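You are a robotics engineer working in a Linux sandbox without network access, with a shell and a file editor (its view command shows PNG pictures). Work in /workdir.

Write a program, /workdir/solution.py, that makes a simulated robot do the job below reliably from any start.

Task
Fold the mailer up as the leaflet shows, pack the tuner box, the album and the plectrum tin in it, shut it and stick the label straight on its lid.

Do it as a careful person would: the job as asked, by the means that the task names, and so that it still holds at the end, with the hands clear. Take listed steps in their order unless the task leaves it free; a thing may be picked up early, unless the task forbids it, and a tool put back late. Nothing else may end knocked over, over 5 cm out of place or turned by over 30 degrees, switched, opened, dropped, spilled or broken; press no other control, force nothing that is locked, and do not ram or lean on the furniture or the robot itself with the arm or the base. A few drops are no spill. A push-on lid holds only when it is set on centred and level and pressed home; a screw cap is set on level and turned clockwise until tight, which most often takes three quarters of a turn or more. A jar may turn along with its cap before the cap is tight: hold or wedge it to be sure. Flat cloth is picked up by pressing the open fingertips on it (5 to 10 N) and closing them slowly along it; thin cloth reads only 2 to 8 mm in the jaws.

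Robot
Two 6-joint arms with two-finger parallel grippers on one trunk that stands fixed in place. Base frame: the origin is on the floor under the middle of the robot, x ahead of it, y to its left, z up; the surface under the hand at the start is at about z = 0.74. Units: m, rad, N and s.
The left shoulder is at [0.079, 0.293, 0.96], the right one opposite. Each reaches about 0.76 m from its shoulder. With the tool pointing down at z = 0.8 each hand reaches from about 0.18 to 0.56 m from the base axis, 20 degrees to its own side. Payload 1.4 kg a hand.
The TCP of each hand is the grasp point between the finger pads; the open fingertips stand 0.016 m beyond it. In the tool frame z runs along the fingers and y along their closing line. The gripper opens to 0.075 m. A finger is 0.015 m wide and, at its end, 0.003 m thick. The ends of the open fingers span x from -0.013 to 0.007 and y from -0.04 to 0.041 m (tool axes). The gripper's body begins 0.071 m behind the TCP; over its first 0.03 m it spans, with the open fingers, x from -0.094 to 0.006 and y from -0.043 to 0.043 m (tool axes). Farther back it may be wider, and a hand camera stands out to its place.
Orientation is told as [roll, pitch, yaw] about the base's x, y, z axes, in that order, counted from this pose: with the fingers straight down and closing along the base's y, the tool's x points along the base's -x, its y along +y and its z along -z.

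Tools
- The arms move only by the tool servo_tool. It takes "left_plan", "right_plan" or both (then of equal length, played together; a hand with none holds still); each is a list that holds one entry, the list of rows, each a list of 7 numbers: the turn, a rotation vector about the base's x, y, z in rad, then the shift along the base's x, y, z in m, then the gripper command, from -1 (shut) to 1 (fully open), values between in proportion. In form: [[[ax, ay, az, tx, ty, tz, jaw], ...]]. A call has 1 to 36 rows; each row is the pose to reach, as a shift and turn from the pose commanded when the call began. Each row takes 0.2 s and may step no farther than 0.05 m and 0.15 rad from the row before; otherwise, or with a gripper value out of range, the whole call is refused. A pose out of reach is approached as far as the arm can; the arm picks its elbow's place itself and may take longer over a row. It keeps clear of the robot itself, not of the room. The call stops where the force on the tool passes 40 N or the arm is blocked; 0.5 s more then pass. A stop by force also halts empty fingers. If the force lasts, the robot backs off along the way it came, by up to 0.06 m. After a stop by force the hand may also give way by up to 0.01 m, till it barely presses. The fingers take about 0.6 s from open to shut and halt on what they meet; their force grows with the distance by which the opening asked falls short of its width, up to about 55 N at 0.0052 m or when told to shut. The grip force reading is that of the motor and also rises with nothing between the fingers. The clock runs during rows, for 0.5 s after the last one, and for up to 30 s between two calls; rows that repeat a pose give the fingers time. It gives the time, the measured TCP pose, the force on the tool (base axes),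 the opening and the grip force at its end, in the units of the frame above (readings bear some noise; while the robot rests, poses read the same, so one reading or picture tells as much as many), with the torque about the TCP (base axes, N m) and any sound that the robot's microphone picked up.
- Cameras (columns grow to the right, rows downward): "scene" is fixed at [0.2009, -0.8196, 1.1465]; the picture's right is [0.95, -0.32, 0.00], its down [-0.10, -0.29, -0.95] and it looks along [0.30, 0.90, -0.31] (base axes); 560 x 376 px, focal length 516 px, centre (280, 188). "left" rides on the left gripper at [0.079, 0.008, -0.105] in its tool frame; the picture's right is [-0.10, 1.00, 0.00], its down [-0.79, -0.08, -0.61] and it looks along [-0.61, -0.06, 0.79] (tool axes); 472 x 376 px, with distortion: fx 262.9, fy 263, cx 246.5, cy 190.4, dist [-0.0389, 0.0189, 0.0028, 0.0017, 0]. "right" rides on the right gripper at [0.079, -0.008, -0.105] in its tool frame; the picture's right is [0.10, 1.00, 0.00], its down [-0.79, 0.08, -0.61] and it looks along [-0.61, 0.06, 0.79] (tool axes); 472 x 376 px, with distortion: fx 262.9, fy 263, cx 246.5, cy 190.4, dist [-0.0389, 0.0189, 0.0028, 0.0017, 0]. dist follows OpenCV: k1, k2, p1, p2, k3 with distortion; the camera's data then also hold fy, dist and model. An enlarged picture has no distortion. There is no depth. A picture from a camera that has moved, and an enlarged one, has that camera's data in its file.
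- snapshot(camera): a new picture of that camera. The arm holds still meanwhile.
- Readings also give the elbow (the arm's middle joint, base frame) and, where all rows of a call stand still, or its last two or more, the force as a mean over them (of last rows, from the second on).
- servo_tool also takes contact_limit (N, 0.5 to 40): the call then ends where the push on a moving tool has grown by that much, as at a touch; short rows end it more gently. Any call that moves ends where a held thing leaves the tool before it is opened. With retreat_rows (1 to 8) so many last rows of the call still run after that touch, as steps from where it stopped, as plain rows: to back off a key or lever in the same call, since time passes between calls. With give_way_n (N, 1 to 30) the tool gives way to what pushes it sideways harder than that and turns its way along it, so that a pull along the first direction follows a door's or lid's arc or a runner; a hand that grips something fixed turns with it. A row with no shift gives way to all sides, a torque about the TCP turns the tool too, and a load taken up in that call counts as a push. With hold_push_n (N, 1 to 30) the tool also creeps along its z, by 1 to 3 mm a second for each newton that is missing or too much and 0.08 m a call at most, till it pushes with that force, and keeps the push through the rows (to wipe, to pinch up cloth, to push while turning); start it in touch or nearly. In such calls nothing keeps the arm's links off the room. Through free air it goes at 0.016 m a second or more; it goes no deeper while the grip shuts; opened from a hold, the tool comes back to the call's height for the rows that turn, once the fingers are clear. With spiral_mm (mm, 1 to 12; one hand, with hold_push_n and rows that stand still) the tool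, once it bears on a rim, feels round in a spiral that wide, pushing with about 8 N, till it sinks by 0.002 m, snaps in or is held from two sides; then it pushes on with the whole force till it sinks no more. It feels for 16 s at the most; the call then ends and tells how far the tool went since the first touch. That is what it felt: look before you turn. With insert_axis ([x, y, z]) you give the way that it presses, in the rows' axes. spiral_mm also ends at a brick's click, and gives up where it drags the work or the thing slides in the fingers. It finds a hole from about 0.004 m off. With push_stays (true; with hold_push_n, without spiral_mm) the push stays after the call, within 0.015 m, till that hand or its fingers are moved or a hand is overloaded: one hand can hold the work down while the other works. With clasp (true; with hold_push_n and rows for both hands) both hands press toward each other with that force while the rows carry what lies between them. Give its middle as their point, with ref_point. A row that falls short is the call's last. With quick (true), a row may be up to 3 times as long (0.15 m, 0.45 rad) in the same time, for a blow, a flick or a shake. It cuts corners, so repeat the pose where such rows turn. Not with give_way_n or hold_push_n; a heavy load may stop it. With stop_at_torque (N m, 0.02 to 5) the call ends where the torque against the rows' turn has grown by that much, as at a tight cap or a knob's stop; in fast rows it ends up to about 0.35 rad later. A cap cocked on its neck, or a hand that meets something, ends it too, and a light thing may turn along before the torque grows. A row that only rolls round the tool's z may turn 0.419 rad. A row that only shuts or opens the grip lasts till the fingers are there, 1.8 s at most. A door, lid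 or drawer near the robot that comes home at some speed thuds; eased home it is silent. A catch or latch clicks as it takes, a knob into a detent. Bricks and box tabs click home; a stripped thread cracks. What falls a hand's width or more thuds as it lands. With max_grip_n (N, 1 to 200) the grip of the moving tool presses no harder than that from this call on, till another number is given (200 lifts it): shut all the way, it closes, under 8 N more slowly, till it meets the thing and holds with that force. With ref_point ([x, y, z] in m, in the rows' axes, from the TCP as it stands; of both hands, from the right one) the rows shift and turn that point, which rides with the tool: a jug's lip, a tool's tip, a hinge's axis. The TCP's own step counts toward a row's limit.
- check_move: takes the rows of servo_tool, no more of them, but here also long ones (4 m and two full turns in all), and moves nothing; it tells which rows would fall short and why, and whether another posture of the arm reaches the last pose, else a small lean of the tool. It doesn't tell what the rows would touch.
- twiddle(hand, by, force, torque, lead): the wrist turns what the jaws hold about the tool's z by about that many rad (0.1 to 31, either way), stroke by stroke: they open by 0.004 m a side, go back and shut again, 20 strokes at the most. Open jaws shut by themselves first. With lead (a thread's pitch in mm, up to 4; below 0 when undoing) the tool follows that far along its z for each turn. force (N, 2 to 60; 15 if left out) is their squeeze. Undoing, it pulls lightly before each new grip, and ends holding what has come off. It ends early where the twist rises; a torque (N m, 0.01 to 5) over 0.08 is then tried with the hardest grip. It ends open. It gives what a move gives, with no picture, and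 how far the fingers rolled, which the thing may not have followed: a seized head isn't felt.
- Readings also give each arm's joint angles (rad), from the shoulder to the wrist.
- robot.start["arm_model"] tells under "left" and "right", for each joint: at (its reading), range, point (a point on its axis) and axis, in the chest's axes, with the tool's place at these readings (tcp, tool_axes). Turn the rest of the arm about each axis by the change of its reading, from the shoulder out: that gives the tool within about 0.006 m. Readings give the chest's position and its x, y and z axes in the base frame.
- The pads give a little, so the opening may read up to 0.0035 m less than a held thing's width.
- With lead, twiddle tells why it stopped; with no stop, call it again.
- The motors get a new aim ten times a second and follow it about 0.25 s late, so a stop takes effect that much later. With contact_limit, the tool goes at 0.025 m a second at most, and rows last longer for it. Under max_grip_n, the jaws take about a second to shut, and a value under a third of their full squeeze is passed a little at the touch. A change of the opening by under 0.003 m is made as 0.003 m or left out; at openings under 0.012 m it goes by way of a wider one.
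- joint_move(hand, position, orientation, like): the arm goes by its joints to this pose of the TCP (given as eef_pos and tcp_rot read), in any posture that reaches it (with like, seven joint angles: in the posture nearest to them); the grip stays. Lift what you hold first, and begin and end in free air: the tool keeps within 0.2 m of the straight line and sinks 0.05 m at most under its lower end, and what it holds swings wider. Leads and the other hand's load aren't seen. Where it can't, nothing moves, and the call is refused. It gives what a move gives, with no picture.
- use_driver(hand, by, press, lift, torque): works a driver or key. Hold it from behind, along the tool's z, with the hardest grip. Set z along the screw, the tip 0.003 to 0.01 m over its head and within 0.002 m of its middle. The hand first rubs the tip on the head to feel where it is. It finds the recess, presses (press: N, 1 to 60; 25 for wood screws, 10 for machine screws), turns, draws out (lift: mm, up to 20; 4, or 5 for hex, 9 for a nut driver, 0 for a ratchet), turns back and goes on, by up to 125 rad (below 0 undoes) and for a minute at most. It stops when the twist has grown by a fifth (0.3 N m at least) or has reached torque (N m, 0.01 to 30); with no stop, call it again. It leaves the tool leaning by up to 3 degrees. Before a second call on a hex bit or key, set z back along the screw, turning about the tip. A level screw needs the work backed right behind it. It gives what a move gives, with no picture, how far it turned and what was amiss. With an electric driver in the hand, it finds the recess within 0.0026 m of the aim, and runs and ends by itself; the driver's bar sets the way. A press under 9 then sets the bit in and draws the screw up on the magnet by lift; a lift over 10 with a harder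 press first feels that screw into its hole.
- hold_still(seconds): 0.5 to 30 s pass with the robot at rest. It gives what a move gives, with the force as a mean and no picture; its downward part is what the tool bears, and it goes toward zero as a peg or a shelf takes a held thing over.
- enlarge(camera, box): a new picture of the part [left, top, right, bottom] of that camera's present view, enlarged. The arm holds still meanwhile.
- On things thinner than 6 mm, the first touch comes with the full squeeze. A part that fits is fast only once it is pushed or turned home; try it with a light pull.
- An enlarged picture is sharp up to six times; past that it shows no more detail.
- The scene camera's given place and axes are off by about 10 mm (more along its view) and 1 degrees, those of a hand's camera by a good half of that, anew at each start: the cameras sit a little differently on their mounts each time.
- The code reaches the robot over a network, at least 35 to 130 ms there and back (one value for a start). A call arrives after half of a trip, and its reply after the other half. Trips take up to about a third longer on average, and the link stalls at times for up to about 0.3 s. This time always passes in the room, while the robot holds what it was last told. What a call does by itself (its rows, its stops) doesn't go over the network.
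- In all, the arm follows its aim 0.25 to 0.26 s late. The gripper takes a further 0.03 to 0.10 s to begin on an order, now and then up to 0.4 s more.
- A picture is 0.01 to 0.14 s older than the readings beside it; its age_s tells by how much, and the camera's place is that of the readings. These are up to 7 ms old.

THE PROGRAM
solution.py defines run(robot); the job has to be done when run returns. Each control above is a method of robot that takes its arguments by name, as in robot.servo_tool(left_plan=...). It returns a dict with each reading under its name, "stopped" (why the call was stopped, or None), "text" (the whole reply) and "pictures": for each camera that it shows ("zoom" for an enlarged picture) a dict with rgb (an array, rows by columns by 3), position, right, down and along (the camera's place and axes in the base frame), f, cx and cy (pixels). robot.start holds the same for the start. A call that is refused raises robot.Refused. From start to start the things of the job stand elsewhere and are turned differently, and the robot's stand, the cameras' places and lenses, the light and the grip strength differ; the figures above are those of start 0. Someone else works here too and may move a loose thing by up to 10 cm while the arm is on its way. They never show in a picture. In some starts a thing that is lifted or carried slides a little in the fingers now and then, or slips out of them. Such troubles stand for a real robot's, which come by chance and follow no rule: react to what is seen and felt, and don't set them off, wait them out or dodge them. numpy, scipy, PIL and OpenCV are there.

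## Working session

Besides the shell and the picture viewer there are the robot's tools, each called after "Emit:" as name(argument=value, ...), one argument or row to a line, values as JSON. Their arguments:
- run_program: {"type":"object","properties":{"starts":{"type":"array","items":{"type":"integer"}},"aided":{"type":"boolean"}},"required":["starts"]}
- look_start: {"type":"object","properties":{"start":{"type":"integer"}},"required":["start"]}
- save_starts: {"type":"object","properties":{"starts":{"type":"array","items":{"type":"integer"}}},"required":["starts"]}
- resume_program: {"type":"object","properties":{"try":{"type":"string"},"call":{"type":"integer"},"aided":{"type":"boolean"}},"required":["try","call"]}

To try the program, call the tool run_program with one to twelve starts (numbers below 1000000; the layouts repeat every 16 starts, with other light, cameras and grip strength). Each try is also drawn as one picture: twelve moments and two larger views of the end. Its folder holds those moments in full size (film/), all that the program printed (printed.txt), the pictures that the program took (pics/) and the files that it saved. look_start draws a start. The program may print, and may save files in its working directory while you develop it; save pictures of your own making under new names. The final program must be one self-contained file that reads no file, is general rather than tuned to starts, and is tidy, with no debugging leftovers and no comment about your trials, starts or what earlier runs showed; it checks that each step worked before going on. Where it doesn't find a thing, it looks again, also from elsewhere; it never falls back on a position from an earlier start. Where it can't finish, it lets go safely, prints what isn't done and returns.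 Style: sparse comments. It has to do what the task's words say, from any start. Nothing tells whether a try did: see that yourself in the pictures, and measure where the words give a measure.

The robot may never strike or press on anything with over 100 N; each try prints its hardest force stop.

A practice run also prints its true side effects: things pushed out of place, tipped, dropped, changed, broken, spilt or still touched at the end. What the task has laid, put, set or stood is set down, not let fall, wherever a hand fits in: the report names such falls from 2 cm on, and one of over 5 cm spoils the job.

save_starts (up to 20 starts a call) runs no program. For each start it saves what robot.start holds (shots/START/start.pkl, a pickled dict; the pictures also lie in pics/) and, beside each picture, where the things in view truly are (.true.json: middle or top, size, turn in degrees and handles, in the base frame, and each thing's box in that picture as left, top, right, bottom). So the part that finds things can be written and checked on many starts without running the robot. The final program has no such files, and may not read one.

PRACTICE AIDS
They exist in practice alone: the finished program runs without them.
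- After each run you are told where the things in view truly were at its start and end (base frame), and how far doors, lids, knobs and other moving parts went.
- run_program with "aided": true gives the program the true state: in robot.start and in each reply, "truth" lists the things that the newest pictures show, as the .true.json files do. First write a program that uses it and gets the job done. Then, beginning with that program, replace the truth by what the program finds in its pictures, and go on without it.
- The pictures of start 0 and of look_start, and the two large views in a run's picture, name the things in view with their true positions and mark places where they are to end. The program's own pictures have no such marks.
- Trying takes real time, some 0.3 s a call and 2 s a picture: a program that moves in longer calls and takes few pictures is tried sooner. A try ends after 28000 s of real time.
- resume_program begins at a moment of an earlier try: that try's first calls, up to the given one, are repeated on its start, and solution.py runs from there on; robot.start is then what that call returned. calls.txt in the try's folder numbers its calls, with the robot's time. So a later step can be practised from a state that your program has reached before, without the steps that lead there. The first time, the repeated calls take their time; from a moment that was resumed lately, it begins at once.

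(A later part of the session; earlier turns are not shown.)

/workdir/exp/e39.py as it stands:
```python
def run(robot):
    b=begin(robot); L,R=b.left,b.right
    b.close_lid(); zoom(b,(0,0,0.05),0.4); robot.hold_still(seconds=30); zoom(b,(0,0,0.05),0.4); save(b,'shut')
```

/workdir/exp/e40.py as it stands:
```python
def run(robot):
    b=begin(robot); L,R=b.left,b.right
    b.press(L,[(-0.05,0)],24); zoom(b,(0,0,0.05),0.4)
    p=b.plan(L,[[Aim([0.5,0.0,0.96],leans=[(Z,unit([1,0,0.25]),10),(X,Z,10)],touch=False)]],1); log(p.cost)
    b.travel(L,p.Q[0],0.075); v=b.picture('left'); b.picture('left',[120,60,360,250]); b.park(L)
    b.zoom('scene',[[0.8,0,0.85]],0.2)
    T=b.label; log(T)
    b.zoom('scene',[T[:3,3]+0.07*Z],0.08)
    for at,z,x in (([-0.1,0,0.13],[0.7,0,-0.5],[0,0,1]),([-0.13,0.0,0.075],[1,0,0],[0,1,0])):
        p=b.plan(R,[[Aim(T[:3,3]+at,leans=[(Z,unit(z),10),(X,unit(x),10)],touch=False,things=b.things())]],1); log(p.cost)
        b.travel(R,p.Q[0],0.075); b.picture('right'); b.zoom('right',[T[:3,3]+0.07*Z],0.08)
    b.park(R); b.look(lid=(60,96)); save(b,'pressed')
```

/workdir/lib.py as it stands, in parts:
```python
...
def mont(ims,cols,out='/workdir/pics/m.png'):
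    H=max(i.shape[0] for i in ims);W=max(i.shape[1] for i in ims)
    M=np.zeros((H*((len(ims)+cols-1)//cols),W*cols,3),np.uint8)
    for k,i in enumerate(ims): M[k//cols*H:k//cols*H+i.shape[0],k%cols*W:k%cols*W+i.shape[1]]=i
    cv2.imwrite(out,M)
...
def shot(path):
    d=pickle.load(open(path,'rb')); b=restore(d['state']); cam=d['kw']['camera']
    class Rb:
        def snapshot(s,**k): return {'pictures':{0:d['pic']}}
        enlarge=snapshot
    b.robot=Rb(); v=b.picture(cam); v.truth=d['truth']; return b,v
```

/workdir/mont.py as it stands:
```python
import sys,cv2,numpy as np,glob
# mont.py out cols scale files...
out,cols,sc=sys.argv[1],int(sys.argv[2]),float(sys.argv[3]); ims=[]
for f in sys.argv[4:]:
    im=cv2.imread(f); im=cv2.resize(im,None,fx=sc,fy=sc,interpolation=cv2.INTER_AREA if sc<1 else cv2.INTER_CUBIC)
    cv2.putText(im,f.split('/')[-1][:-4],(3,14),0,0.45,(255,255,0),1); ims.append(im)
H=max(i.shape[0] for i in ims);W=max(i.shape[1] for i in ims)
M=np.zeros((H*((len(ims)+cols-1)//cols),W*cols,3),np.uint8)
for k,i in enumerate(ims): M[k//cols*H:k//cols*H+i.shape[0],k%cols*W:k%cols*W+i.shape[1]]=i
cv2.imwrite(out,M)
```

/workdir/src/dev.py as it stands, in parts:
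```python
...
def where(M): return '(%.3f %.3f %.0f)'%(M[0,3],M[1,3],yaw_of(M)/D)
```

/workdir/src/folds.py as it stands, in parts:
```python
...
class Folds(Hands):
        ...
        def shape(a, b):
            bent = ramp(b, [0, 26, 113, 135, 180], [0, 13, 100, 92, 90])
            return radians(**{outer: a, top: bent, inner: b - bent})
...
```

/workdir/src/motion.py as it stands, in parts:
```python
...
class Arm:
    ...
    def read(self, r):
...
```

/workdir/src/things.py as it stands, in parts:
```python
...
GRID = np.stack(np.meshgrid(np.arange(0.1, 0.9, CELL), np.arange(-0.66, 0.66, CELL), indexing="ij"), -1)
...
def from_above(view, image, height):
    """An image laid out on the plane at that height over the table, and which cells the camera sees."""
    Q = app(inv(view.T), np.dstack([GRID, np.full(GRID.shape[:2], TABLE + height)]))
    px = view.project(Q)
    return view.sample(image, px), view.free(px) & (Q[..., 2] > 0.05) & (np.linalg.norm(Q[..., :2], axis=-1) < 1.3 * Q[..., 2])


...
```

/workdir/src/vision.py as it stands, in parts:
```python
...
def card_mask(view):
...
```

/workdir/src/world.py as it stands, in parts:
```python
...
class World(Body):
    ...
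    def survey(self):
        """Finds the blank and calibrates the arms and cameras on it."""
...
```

```bash
cd /workdir && awk '$1>=78 && $1<=93' runs/076_start5/trace.txt | sed 's/cmd.*push/push/; s/ q .*//' | tr -s ' '; head -3 runs/076_start5/calls.txt; cat > t1.py <<'E'
exec(open('lib.py').read())
ims=[]
for s in (1,11,13,5):
    fs=sorted(glob.glob(f'runs/076_start{s}/shot*.pkl')); n0=pickle.load(open(f'runs/076_start{s}/survey.state','rb'))['n']
    vs=[shot(f)[1] for f in fs if int(f[-8:-4])>n0][:5]
    bare=np.zeros(GRID.shape[:2],bool); o=[]
    for v in vs:
        card,table=card_mask(v); ratio=v.im[...,2]/(v.im[...,1]+1)
        flat,seen=from_above(v,np.where(table,ratio,0).astype(np.float32),0.0)
        near=seen&(flat>0)&(GRID[...,0]<0.6)&(GRID[...,0]>0.3)&(np.abs(GRID[...,1])<0.4)
        usual=np.median(flat[near]); o.append(round(float(usual),2))
        flat,seen=from_above(v,(card|table&(ratio<usual+0.06)).astype(np.float32),0.0)
        bare|=seen&(flat>0.5)
    print(o)
    ims.append(np.dstack([cv2.medianBlur(bare.astype(np.uint8),5)*200]*3)[::-1,::-1]); ims.append(cv2.resize(vs[0].rgb[:,:,::-1],(335,267)))
mont(ims,4)
E
python3 t1.py
```

```text
78 l goal [-72. 296. 2.6] at [-69. 294.7 4.5] push [0. 0. 0.] F [ 0.8 -0.3 -1.3] w 0.0715
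79 l goal [-72. 296. 2.6] at [-68.6 294.5 5. ] push [0. 0. 0.] F [ 0.9 -0.5 0.5] w 0.0443
80 l goal [-72. 296. 42.6] at [-69. 294.6 43.8] push [0. 0. 0.] F [ 0.3 0.8 -1.9] w 0.0443
82 l goal [ 46.7 576.5 45. ] at [ 43.4 574.7 41.3] push [0. 0. 0.] F [-1.6 -1.7 0.8] w 0.0442
83 l goal [ 46.7 576.5 45. ] at [ 45.3 575.4 41.7] push [0. 0. 0.] F [-2.6 -0.9 0.4] w 0.0442
84 l goal [ 46.7 576.5 17. ] at [ 41.6 573.3 12.4] push [0. 0. 0.] F [0.4 1.4 0.4] w 0.0442
85 l goal [ 46.7 576.5 14. ] at [ 43.5 574.4 10.1] push [0. 0. 0.] F [0.2 0.2 1.1] w 0.0442
86 l goal [ 46.7 576.5 14. ] at [ 40.6 574.8 8.8] push [0. 0. 0.] F [-1. -1. -1.6] w 0.0442
87 l goal [ 46.7 576.5 14. ] at [ 48. 579. 15.1] push [0. 0. 0.] F [-0.5 0.1 -2.3] w 0.0442
88 l goal [ 46.7 576.5 14. ] at [ 45.7 576.2 14.6] push [0. 0. 0.] F [ 0.6 1.2 -1.1] w 0.0442
90 r goal [ 65.1 -232.8 256.6] at [ 59.8 -230.6 251.6] push [0. 0. 0.] F [-1.1 0.2 0.2] w 0.075
91 l goal [ 46.7 576.5 1. ] at [ 56.8 583.5 13. ] push [0. 0. 0.] F [-2.7 0.8 11.2] w 0.0
91 l goal [ 46.7 576.5 1. ] at [ 56.8 583.5 13. ] push [0. 0. 0.] F [-2.7 0.8 11.2] w 0.0
92 l goal [ 56.8 583.5 13. ] at [ 54.5 582.1 13.6] push [0. 0. 0.] F [-1.3 -1.7 0.8] w 0.0569
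93 l goal [ 46.7 576.5 45. ] at [ 46.7 575.3 43.8] push [0. 0. 0.] F [ 1.1 1.9 -0.6] w 0.0569
1 2.0 s servo_tool
2 4.2 s servo_tool
3 4.3 s snapshot
[0.61, 0.61, 0.62, 0.6, 0.59]
[0.62, 0.63, 0.6, 0.6, 0.6]
[0.63, 0.64, 0.63, 0.62, 0.62]
[0.64, 0.64, 0.67, 0.65, 0.62]
```

View /workdir/pics/m.png

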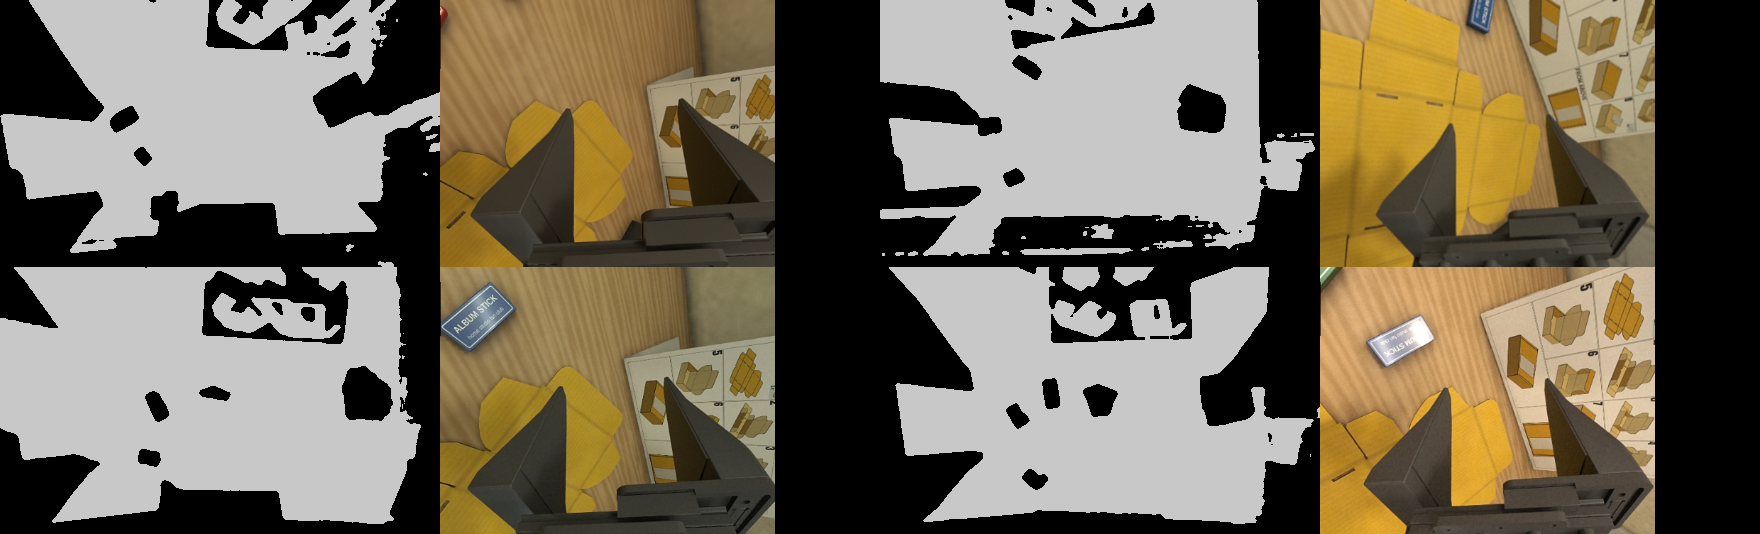

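```bash
cd /workdir && grep -v travel runs/053_start3/log.txt | sed 's/goal.*at/at/; s/rot.*F/F/' | tr -s ' ' | cut -c1-150 | head -48; cat exp/e39.py exp/e40.py | grep -v "^def\|begin"
```

```text
10.639144514094427 3.5967145742263193
 sight right 0.86 [-3.2 1.4 1.4]
44 down r at [-96.1 -54.2 4.5] F [-2.3 -1.3 20.4] w 0.0749 {}
45 shut r at [-95.8 -54. 4.5] F [-3.5 -1.5 19.9] w 0.0698 {}
53 push r at [-95.5 -56.4 4.4] F [-10.3 -4.5 19.8] w 0.0698 {}
54 tight r at [-95.4 -56.3 4.5] F [-10.6 -3.8 19.6] w 0.0695 {}
55 roll r at [-95.2 -55.9 9. ] F [-10.4 -1.5 21.7] w 0.0691 {'front': 9.4}
56 roll r at [-94.3 -56.2 13.6] F [-9.9 -1.5 21.2] w 0.0688 {'front': 18.6}
57 roll r at [-65.4 -55. 6.2] F [-4.4 -1.3 16.1] w 0.0061 {'front': 3.8}
58 roll r at [-61.4 -55.4 5.3] F [-6.7 -2.4 15.7] w 0.0 {}
 61 {} ([0.363, -0.008, 0.741], -90.0, 0)
 sight right 0.51 [-5.8 9.6 -3.6]
73 down r at [-100.5 -48.4 4.8] F [-1.3 -0.5 17.8] w 0.0749 {}
74 shut r at [-99. -48. 4.6] F [-1.9 0.1 20. ] w 0.067 {}
81 push r at [-98.4 -50.8 4.8] F [-10.2 -2.3 19.5] w 0.0666 {}
82 tight r at [-98.3 -50.8 4.8] F [-10. -2.5 19.1] w 0.0662 {}
83 roll r at [-98.3 -50.3 9.1] F [-10.7 -1.1 21.7] w 0.0659 {'front': 13.4}
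84 roll r at [-97.3 -50.8 13. ] F [-12.2 -1.2 20.8] w 0.0655 {'front': 22.1}
85 roll r at [-99.5 -50.7 16.3] F [-10.2 -0.5 20.5] w 0.0594 {'front': 28.1}
86 roll r at [-97.7 -51.1 19.4] F [-12. 0.6 19.8] w 0.059 {'front': 35.1}
 89 {'front': 13.6} ([0.361, -0.008, 0.741], -90.0, 0)
 look 92 3 share 0.73 moved [-6. 2.] -0.2 err [-0.2 1.2] -0.2 front 14/13.6(0.9)
[12. 15. 1. 1. 1. 1. 1. 1. 2. 0. 1. 0. 0. 0. 0. 3.]
 sight right 0.83 [ 1.1 -1.2 0.2]
104 grasp r at [-70.6 -49.8 37.1] F [2.9 1.4 0.8] w 0.0025 {'front': 78.2}
 108 {'front': 142.1, 'fear_r': -6.9, 'fear_l': -6.9} ([0.38, -0.007, 0.741], -94.0, 0)
 look 114 3 share 0.82 moved [-3. -8.] 0.8 err [ 1.8 -0.7] 0.6 front 88/87.8(0.9) fear_l -11/-11.9(0.9) fear_r -12/-11.9(0.9)
== saved front call 115 t 219.4
 look 119 3 share 0.80 moved [7. 4.] -0.6 err [ 2.3 -2.3] 0.9 
[ 1. 10. 1. 1. 3. 3. 1. 4. 2. 2. 1. 16. 0. 0. 1. 8. 30. 7.]
13.227551082740728 1
 sight left 0.81 [-3.3 3.7 2. ]
 131 {'wing_l': 1.7, 'front': 90.1, 'fear_r': -11.9, 'lid': 1.4, 'back': 1.4} ([0.389, 0.016, 0.781], -97.0, 9)
 look 142 2 share 0.85 moved [-2. 2.] -0.9 err [-1.2 3.1] 1.0 back 8/7.5(0.5) wing_l 12/9.7(0.7)
== saved under call 142 t 257.9
 look 146 3 share 0.77 moved [ 3. -0.] -0.3 err [0.4 3.5] 0.6 back 100/99.3(0.1) lid 0/1.1(0.0) wing_l 29/29.6(0.7)
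149 wing l at [ 39.6 134.6 106.9] F [ 6.5 -0.9 8.3] w 0.0029 {'wing_l': 3.1, 'front': 87.5, 'back': 94.0, 'lid': 11.4}
153 over l at [-28.8 123.1 61.5] F [-1.5 1.4 12. ] w 0.0022 {'wing_l': 2.0, 'fear_l': -11.8, 'bear_l': -7.6, 'lid': 10.2, 'back': 140.8, 'tuck': -1.1}
 look 156 3 share 0.71 moved [-31. -15.] -12.1 err [0.8 0.8] 0.6 back 138/141.4(0.8) lid 15/9.8(0.5) bear_l 0/-9.3(0.3) wing_l 29/1.9(0.2)
 157 {'bear_l': -27.1, 'lid': 2.6, 'back': 147.1} ([0.355, 0.005, 0.741], -110.0, 0)
 look 164 3 share 0.88 moved [25. 10.] 8.1 err [2.6 0.6] 0.6 back 87/87.0(0.4) lid 1/1.5(0.4) bear_l -13/None(0.9) wing_l 2/2.5(0.9) bear_r -13/-12.9(
== saved back call 164 t 326.2
[ 0. 0. 0. 0. 0. 12. 10. 15. 1. 0. 6.] [160. 158. 158. 0. 0. 12. 9. 16. 1. 0. 5.]
 sight left 0.68 [-3.2 -1.5 0.7]
 sight right 0.78 [-5.5 -0.2 2. ]
 179 {'fear_l': 148.8, 'fear_r': 17.2, 'front': 89.9, 'bear_r': -12.8, 'bear_l': -12.7} ([0.369, 0.008, 0.742], -106.0, 0)
 182 {'fear_l': 90.5, 'fear_r': 150.0, 'front': 83.7, 'back': 78.3} ([0.38, 0.008, 0.743], -101.0, 1)
 look 186 3 share 0.75 moved [-5. -4.] -3.0 err [1.3 1.2] 0.6 fear_l 92/87.0(0.2)
    b.close_lid(); zoom(b,(0,0,0.05),0.4); robot.hold_still(seconds=30); zoom(b,(0,0,0.05),0.4); save(b,'shut')
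    b.press(L,[(-0.05,0)],24); zoom(b,(0,0,0.05),0.4)
    p=b.plan(L,[[Aim([0.5,0.0,0.96],leans=[(Z,unit([1,0,0.25]),10),(X,Z,10)],touch=False)]],1); log(p.cost)
    b.travel(L,p.Q[0],0.075); v=b.picture('left'); b.picture('left',[120,60,360,250]); b.park(L)
    b.zoom('scene',[[0.8,0,0.85]],0.2)
    T=b.label; log(T)
    b.zoom('scene',[T[:3,3]+0.07*Z],0.08)
    for at,z,x in (([-0.1,0,0.13],[0.7,0,-0.5],[0,0,1]),([-0.13,0.0,0.075],[1,0,0],[0,1,0])):
        p=b.plan(R,[[Aim(T[:3,3]+at,leans=[(Z,unit(z),10),(X,unit(x),10)],touch=False,things=b.things())]],1); log(p.cost)
        b.travel(R,p.Q[0],0.075); b.picture('right'); b.zoom('right',[T[:3,3]+0.07*Z],0.08)
    b.park(R); b.look(lid=(60,96)); save(b,'pressed')
```

```bash
cd /workdir; cat srcs; wc -l src/*.py; cat mk.sh last.sh; cat src/base.py src/motion.py
```

```text
src/base.py src/motion.py src/vision.py src/fit.py src/plan.py src/things.py src/world.py src/hands.py src/folds.py src/table.py src/job.py src/dev.py
    91 src/base.py
   136 src/dev.py
   115 src/fit.py
   252 src/folds.py
   132 src/hands.py
   231 src/job.py
   237 src/motion.py
   200 src/plan.py
   195 src/table.py
   176 src/things.py
   300 src/vision.py
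   169 src/world.py
  2234 total
#!/bin/bash
# mk.sh exp.py [runs/NNN_startS/name.state]
cd /workdir; cat $(cat srcs) $1 > solution.py
if [ -n "$2" ]; then python3 -c "
import base64,zlib,pickle,sys
d=open('$2','rb').read(); print('STATE=',repr(base64.b64encode(zlib.compress(d)).decode())); print('resume at call',pickle.loads(d)['n'],file=sys.stderr)" >> solution.py; fi
python3 -m py_compile /workdir/solution.py
#!/bin/bash
# last.sh cols scale [pattern] : log and montage of the newest run
R=${R:-$(ls -dt /workdir/runs/*/ | head -1)}; echo $R; [ -z "$Q" ] && cut -c1-${W:-260} $R/log.txt | tail -${N:-60}; tail -5 $R/printed.txt | cut -c1-300
python3 /workdir/mont.py /workdir/pics/m.png ${1:-3} ${2:-0.8} $(ls $R/pics/*.png | grep -v /000_ | grep -E "${3:-.}" | tail -${K:-12})
import re

import numpy as np
import cv2
from scipy.spatial.transform import Rotation as Rot
from scipy.optimize import least_squares

X, Y, Z = np.eye(3)
DOWN = np.diag([-1.0, 1.0, -1.0])
D = np.pi / 180


def rv(v):
    return cv2.Rodrigues(np.asarray(v, float))[0]


def logr(R):
    return Rot.from_matrix(R).as_rotvec()


def unit(v):
    v = np.asarray(v, float)
    return v / np.linalg.norm(v)


def pose(R, p):
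    T = np.eye(4)
    T[:3, :3], T[:3, 3] = R, p
    return T


def inv(T):
    return pose(T[:3, :3].T, -T[:3, :3].T @ T[:3, 3])


def app(T, P):
    return np.asarray(P, float) @ T[:3, :3].T + T[:3, 3]


def turn(axis, point, angle):
    R = rv(np.asarray(axis, float) * angle)
    return pose(R, np.asarray(point, float) - R @ point)


class Chain:
    """Forward and inverse kinematics of one arm."""

    def __init__(self, model, chest):
        self.idx = [i for i, a in enumerate(model["axis"]) if np.linalg.norm(a) > 0.5]
        self.axis = [unit(model["axis"][i]) for i in self.idx]
        self.point = [np.array(model["point"][i]) + chest for i in self.idx]
        self.q0 = np.array(model["at"])[self.idx]
        self.lo, self.hi = np.array(model["range"])[self.idx].T
        U, _, V = np.linalg.svd(np.array(model["tool_axes"]).T)
        self.T0 = pose(U @ V, np.array(model["tcp"]) + chest)

    def fk(self, q, jac=False):
        T, axes, points = np.eye(4), [], []
        for a, p, d in zip(self.axis, self.point, q - self.q0):
            axes.append(T[:3, :3] @ a)
            points.append(app(T, p))
            T = T @ turn(a, p, d)
        T = T @ self.T0
        if not jac:
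            return T
        axes, points = np.array(axes), np.array(points)
        return T, np.vstack([np.cross(axes, T[:3, 3] - points).T, axes.T]), points

    def batch(self, Q):
        """Turns, tip places, joint points and joint axes for many postures."""
        R, t, points, axes = np.eye(3)[None], np.zeros((len(Q), 3)), [], []
        for a, p, d in zip(self.axis, self.point, (Q - self.q0).T[..., None, None]):
            K = np.array([[0, -a[2], a[1]], [a[2], 0, -a[0]], [-a[1], a[0], 0]])
            points.append(R @ p + t)
            R = R @ (np.eye(3) + np.sin(d) * K + (1 - np.cos(d)) * (K @ K))
            axes.append(R @ a)
            t = points[-1] - R @ p
        return R @ self.T0[:3, :3], R @ self.T0[:3, 3] + t, np.stack(points, 1), np.stack(axes, 1)

    def ik(self, T, q=None, margin=0.03):
        q = (self.q0 if q is None else q).copy()
        w = np.array([1, 1, 1, 0.2, 0.2, 0.2])
        for _ in range(60):
            F, J, _ = self.fk(q, True)
            e = w * np.r_[T[:3, 3] - F[:3, 3], logr(T[:3, :3] @ F[:3, :3].T)]
            if np.linalg.norm(e) < 2e-5:
                break
            J = J * w[:, None]
            dq = np.linalg.solve(J.T @ J + (1e-5 + 0.02 * np.linalg.norm(e)) * np.eye(6), J.T @ e)
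            q = np.clip(q + dq / max(1, np.abs(dq).max() / 0.4), self.lo + margin, self.hi - margin)
        return q, np.linalg.norm(e)


SIDES = ("left", "right")
LAG = np.array([0.006, 0.028, 0.019, 0.025, 0.021, 0.020])  # rad a joint trails by friction
KP = np.array([80.0, 80.0, 80.0, 10.0, 10.0, 10.0])  # N m / rad
SAG = np.array([0, 0, 0.14, 0.33, 0.06, 0]) * D  # rad / N m
FLEX = np.array([0.12, 0.1, 0.08, 0.25, 0.4, 0]) * D  # rad / N m under a push
LASH = np.array([0.13, 0.1, 0.06, 0.1, 0.12, 0.25]) * D
TIP = 0.016
NO_PUSH = np.zeros(3)


def tool(z, x, p):
    """Fingertip pose at p with the fingers along z and the camera's side toward x."""
    z = unit(z)
    x = unit(np.asarray(x, float) - z * np.dot(x, z))
    return pose(np.c_[x, np.cross(z, x), z], p)


def shift(T, d):
    return pose(T[:3, :3], T[:3, 3] + d)


def blend(A, B, t):
    w = logr(B[:3, :3] @ A[:3, :3].T)
    return pose(rv(w * t) @ A[:3, :3], A[:3, 3] + t * (B[:3, 3] - A[:3, 3]))


def gap(A, B):
    return np.linalg.norm(A[:3, 3] - B[:3, 3]), np.linalg.norm(logr(A[:3, :3] @ B[:3, :3].T))


TO_TIP = pose(np.eye(3), [0, 0, TIP])


class Arm:
    """One arm. Poses are those of the fingertips; at and goal are true ones, cmd is the motors' own."""

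    def __init__(self, name, start):
        self.name = name
        self.side = 1 if name == "left" else -1
        self.chain = Chain(start["arm_model"][name], np.array(start["chest position"]))
        self.chain.T0 = self.chain.T0 @ TO_TIP
        self.zero = np.zeros(6)  # joint zero errors
        self.mount = np.zeros(6)  # camera mount error
        self.lead = np.zeros(6)  # how far each joint's friction is taken up, -1 to 1
        self.push = NO_PUSH
        self.lever = np.zeros(3)  # where on the hand the push acts
        self.read(start)
        self.opening = self.width
        self.rebase()

    def bend(self, q, lead):
        """What sag and backlash add to the joint readings."""
        T, J, p = self.chain.fk(q, True)
        masses = [(1.0, (p[2] + p[3]) / 2, 3), (0.5, p[4], 4), (0.4, p[5], 5), (0.7, app(T, [-0.04, 0, -0.12]), 6)]
        load = [sum(m * 9.8 * np.cross(c - p[j], -Z) @ J[3:, j] for m, c, k in masses if k > j) for j in range(6)]
        return SAG * load - LASH * np.clip(lead, -1, 1) - FLEX * self.torques(T, J)

    def torques(self, T, J):
        return J.T @ np.r_[self.push, np.cross(T[:3, :3] @ self.lever, self.push)]

    def read(self, r):
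        R = Rot.from_euler("xyz", r[self.name + "_tcp_rot"]).as_matrix() @ DOWN
        self.reported = pose(R, r[self.name + "_eef_pos"]) @ TO_TIP
        q = np.array(r[self.name + "_joint angles"])[self.chain.idx]
        self.q_motor = self.chain.ik(self.reported, q, 0)[0]
        self.q = self.q_motor + self.zero + self.bend(self.q_motor, self.lead)
        self.at = self.chain.fk(self.q)
        self.force = np.array(r[self.name + "_ft_force"])
        self.width = r[self.name + "_width"]

    def rebase(self, cmd=None):
        self.cmd, self.goal, self.q_goal = self.reported if cmd is None else cmd, self.at, self.q
        self.lead, self.push = np.zeros(6), NO_PUSH

    def rest(self, keep_turn=True):
        """Takes the place where the tips have met something as the goal."""
        self.goal = pose((self.goal if keep_turn else self.at)[:3, :3], self.at[:3, 3])
        self.q_goal, self.lead = self.chain.ik(self.goal, self.q)[0], np.zeros(6)

    def command(self, T, push):
        """The command that brings the tips to T, allowing for friction and for the push wanted."""
        q, _ = self.chain.ik(T, self.q_goal)
        self.lead = np.clip(self.lead + (q - self.q_goal) / 0.003, -1, 1)
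        self.goal, self.q_goal, self.push = T, q, push
        return self.aim()

    def aim(self):
        T, J, _ = self.chain.fk(self.q_goal, True)
        q = self.q_goal - self.zero - self.bend(self.q_goal, self.lead) + LAG * self.lead + self.torques(T, J) / KP
        return self.chain.fk(np.clip(q, self.chain.lo + 0.015, self.chain.hi - 0.015))

    def correction(self):
        e = np.clip(self.q_goal - self.q, -0.03, 0.03)
        ahead = self.lead * LAG
        new = np.where(e * ahead > 0, ahead + e, np.sign(e) * LAG * 0.8)
        self.lead = np.where(np.abs(e) > [0.0012, 0.002, 0.002, 0.004, 0.004, 0.008], new, ahead) / LAG
        return self.aim()

    def solids(self, q=None, width=None):
        """Convex pieces that make up the hand, then those of the arm."""
        T, _, p = self.chain.fk(self.q if q is None else q, True)
        hand = [app(T, s) for s in hand_solids(self.width if width is None else width)]
        links = [(p[0] - 0.03 * Z, p[1], 0.05), (p[1], p[2], 0.045), (p[2], p[3], 0.045), (p[3], p[4], 0.042), (p[4], p[5], 0.04)]
        return hand, [np.vstack([a + r * BALL, b + r * BALL]) for a, b, r in links]


def slab(x0, x1, y0, y1, z):
    return [(x, y, z) for x in (x0, x1) for y in (y0, y1)]


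BALL = np.array([unit(np.subtract(p, 1)) for p in np.ndindex(3, 3, 3) if p != (1, 1, 1)])
FINGER = [(0, -0.006, 0.003), (-0.027, -0.031, 0.008), (-0.051, -0.052, 0.018), (-0.067, -0.094, 0.026), (-0.085, -0.094, 0.029)]


def hand_solids(width):
    out = []
    for s in (-1, 1):
        cuts = [slab(x, 0.006, s * width / 2, s * (width / 2 + t), z) for z, x, t in FINGER]
        out += [a + b for a, b in zip(cuts, cuts[1:])]
    half = max(0.046, width / 2 + 0.03)
    out.append(slab(-0.098, 0.006, -half, half, -0.085) + slab(-0.098, 0.006, -0.046, 0.046, -0.11))
    out.append(slab(-0.095, -0.014, -0.03, 0.03, -0.11) + slab(-0.075, -0.014, -0.03, 0.03, -0.17))
    out.append(slab(-0.02, 0.11, -0.02, 0.02, -0.115) + slab(-0.02, 0.11, -0.02, 0.02, -0.15))
    return [np.array(s) for s in out]


class Way:
    """A waypoint: pose, jaw opening and push on the surroundings; None keeps the last."""

    def __init__(self, T=None, opening=None, push=None, speed=0.03):
        self.T, self.opening, self.push, self.speed = T, opening, push, speed


class Body:
    """Both arms, moved by waypoints."""

    def __init__(self, robot):
        self.robot = robot
        self.arms = {h: Arm(h, robot.start) for h in SIDES}
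        self.left, self.right = self.arms["left"], self.arms["right"]
        self.reply = robot.start
        self.clicks = 0

    def send(self, rows, **options):
        count = len(next(iter(rows.values())))
        for a in range(0, count, 36):
            plans, first = {}, {h: self.arms[h].cmd for h in rows}
            for h, part in rows.items():
                arm, part = self.arms[h], part[a:a + 36]
                C = arm.cmd @ inv(TO_TIP)
                plans[h + "_plan"] = [[
                    [*map(float, logr(T[:3, :3] @ C[:3, :3].T)), *map(float, (T @ inv(TO_TIP) - C)[:3, 3]),
                     float(np.clip(w / 0.0375 - 1, -1, 1))] for T, w in part]]
                arm.cmd = part[-1][0]
            self.reply = self.robot.servo_tool(**plans, **options)
            self.clicks += self.reply["text"].count("click")
            for arm in self.arms.values():
                arm.read(self.reply)
            short = re.findall(r"(left|right) hand out of reach.*?\(row (\d+):.*?short by ([\d.]+) m", self.reply["text"])
            let_go = re.search(r"row (\d+).*left the tool", self.reply["stopped"] or "")
            if let_go:
                still = {h: [(arm.cmd, arm.opening)] for h, arm in self.arms.items() if h not in rows}
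                for arm in self.arms.values():
                    arm.cmd = arm.reported
                if still:
                    self.play(still)
                done = a + min(int(let_go[1]), count - a - 1)
                return self.play({h: part[done:] for h, part in rows.items()}, **options)
            if self.reply["stopped"]:
                for arm in self.arms.values():
                    arm.rebase()
                return False
            if short:
                k = min(int(row) for _, row, _ in short)
                for h in rows:
                    A, B = (first[h], *[T for T, _ in rows[h][a:]])[k - 1:k + 1]
                    left = sum(float(d) for g, row, d in short if g == h and int(row) == k)
                    self.arms[h].rebase(blend(B, A, min(1.0, left / (gap(A, B)[0] + 1e-6))))
                return False
        return True

    def play(self, rows, **options):
        """Sends commands, with rows put in where a step would be too long."""
        last = {h: self.arms[h].cmd for h in rows}
        out = {h: [] for h in rows}
        for i in range(len(next(iter(rows.values())))):
            steps = [gap(last[h] @ inv(TO_TIP), rows[h][i][0] @ inv(TO_TIP)) for h in rows]
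            n = int(max(max(d / 0.047, a / 0.14) for d, a in steps)) + 1
            for h in rows:
                T, w = rows[h][i]
                out[h] += [(blend(last[h], T, (k + 1) / n), w) for k in range(n)]
                last[h] = T
        return self.send(out, **options)

    def move(self, ways, hold=0, **options):
        """ways maps arms to waypoints; the arms' n-th waypoints are reached together."""
        ways = {a: w if isinstance(w, list) else [w] for a, w in ways.items()}
        rows = {a.name: [] for a in ways}
        for i in range(max(map(len, ways.values()))):
            legs, n = {}, 1
            for a, ws in ways.items():
                w = ws[i] if i < len(ws) else Way()
                T = a.goal if w.T is None else w.T
                push = a.push if w.push is None else np.asarray(w.push, float)
                d, ang = gap(a.goal, T)
                n = max(n, int(np.ceil(max(d / w.speed, ang / 0.12, np.linalg.norm(push - a.push) / 3) - 1e-6)))
                legs[a] = (a.goal, T, a.push, push, a.opening)
                a.opening = a.opening if w.opening is None else w.opening
            for a, (A, B, f, g, was) in legs.items():
                for t in np.arange(1, n + 1) / n:
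                    rows[a.name].append((a.command(blend(A, B, t), f + t * (g - f)), was + t * (a.opening - was)))
        for h in rows:
            rows[h] += rows[h][-1:] * hold
        return self.play(rows, **options)

    def settle(self, *arms, tol=0.0012, tries=3):
        for _ in range(tries):
            off = [a for a in arms if gap(a.at, a.goal)[0] > tol]
            if not off:
                break
            self.play({a.name: [(a.correction(), a.opening)] for a in off})

    def resync(self, arm):
        """In free air: if the hand is far from where it was sent, gives the motors an absolute command."""
        distance, angle = gap(arm.at, arm.goal)
        if distance < 0.017 and angle < 0.08:
            return False
        arm.rebase()
        try:
            self.reply = self.robot.joint_move(hand=arm.name, position=self.reply[arm.name + "_eef_pos"], orientation=self.reply[arm.name + "_tcp_rot"],
                                               like=self.reply[arm.name + "_joint angles"])
        except self.robot.Refused:
            return True
        arm.read(self.reply)
        return True
```

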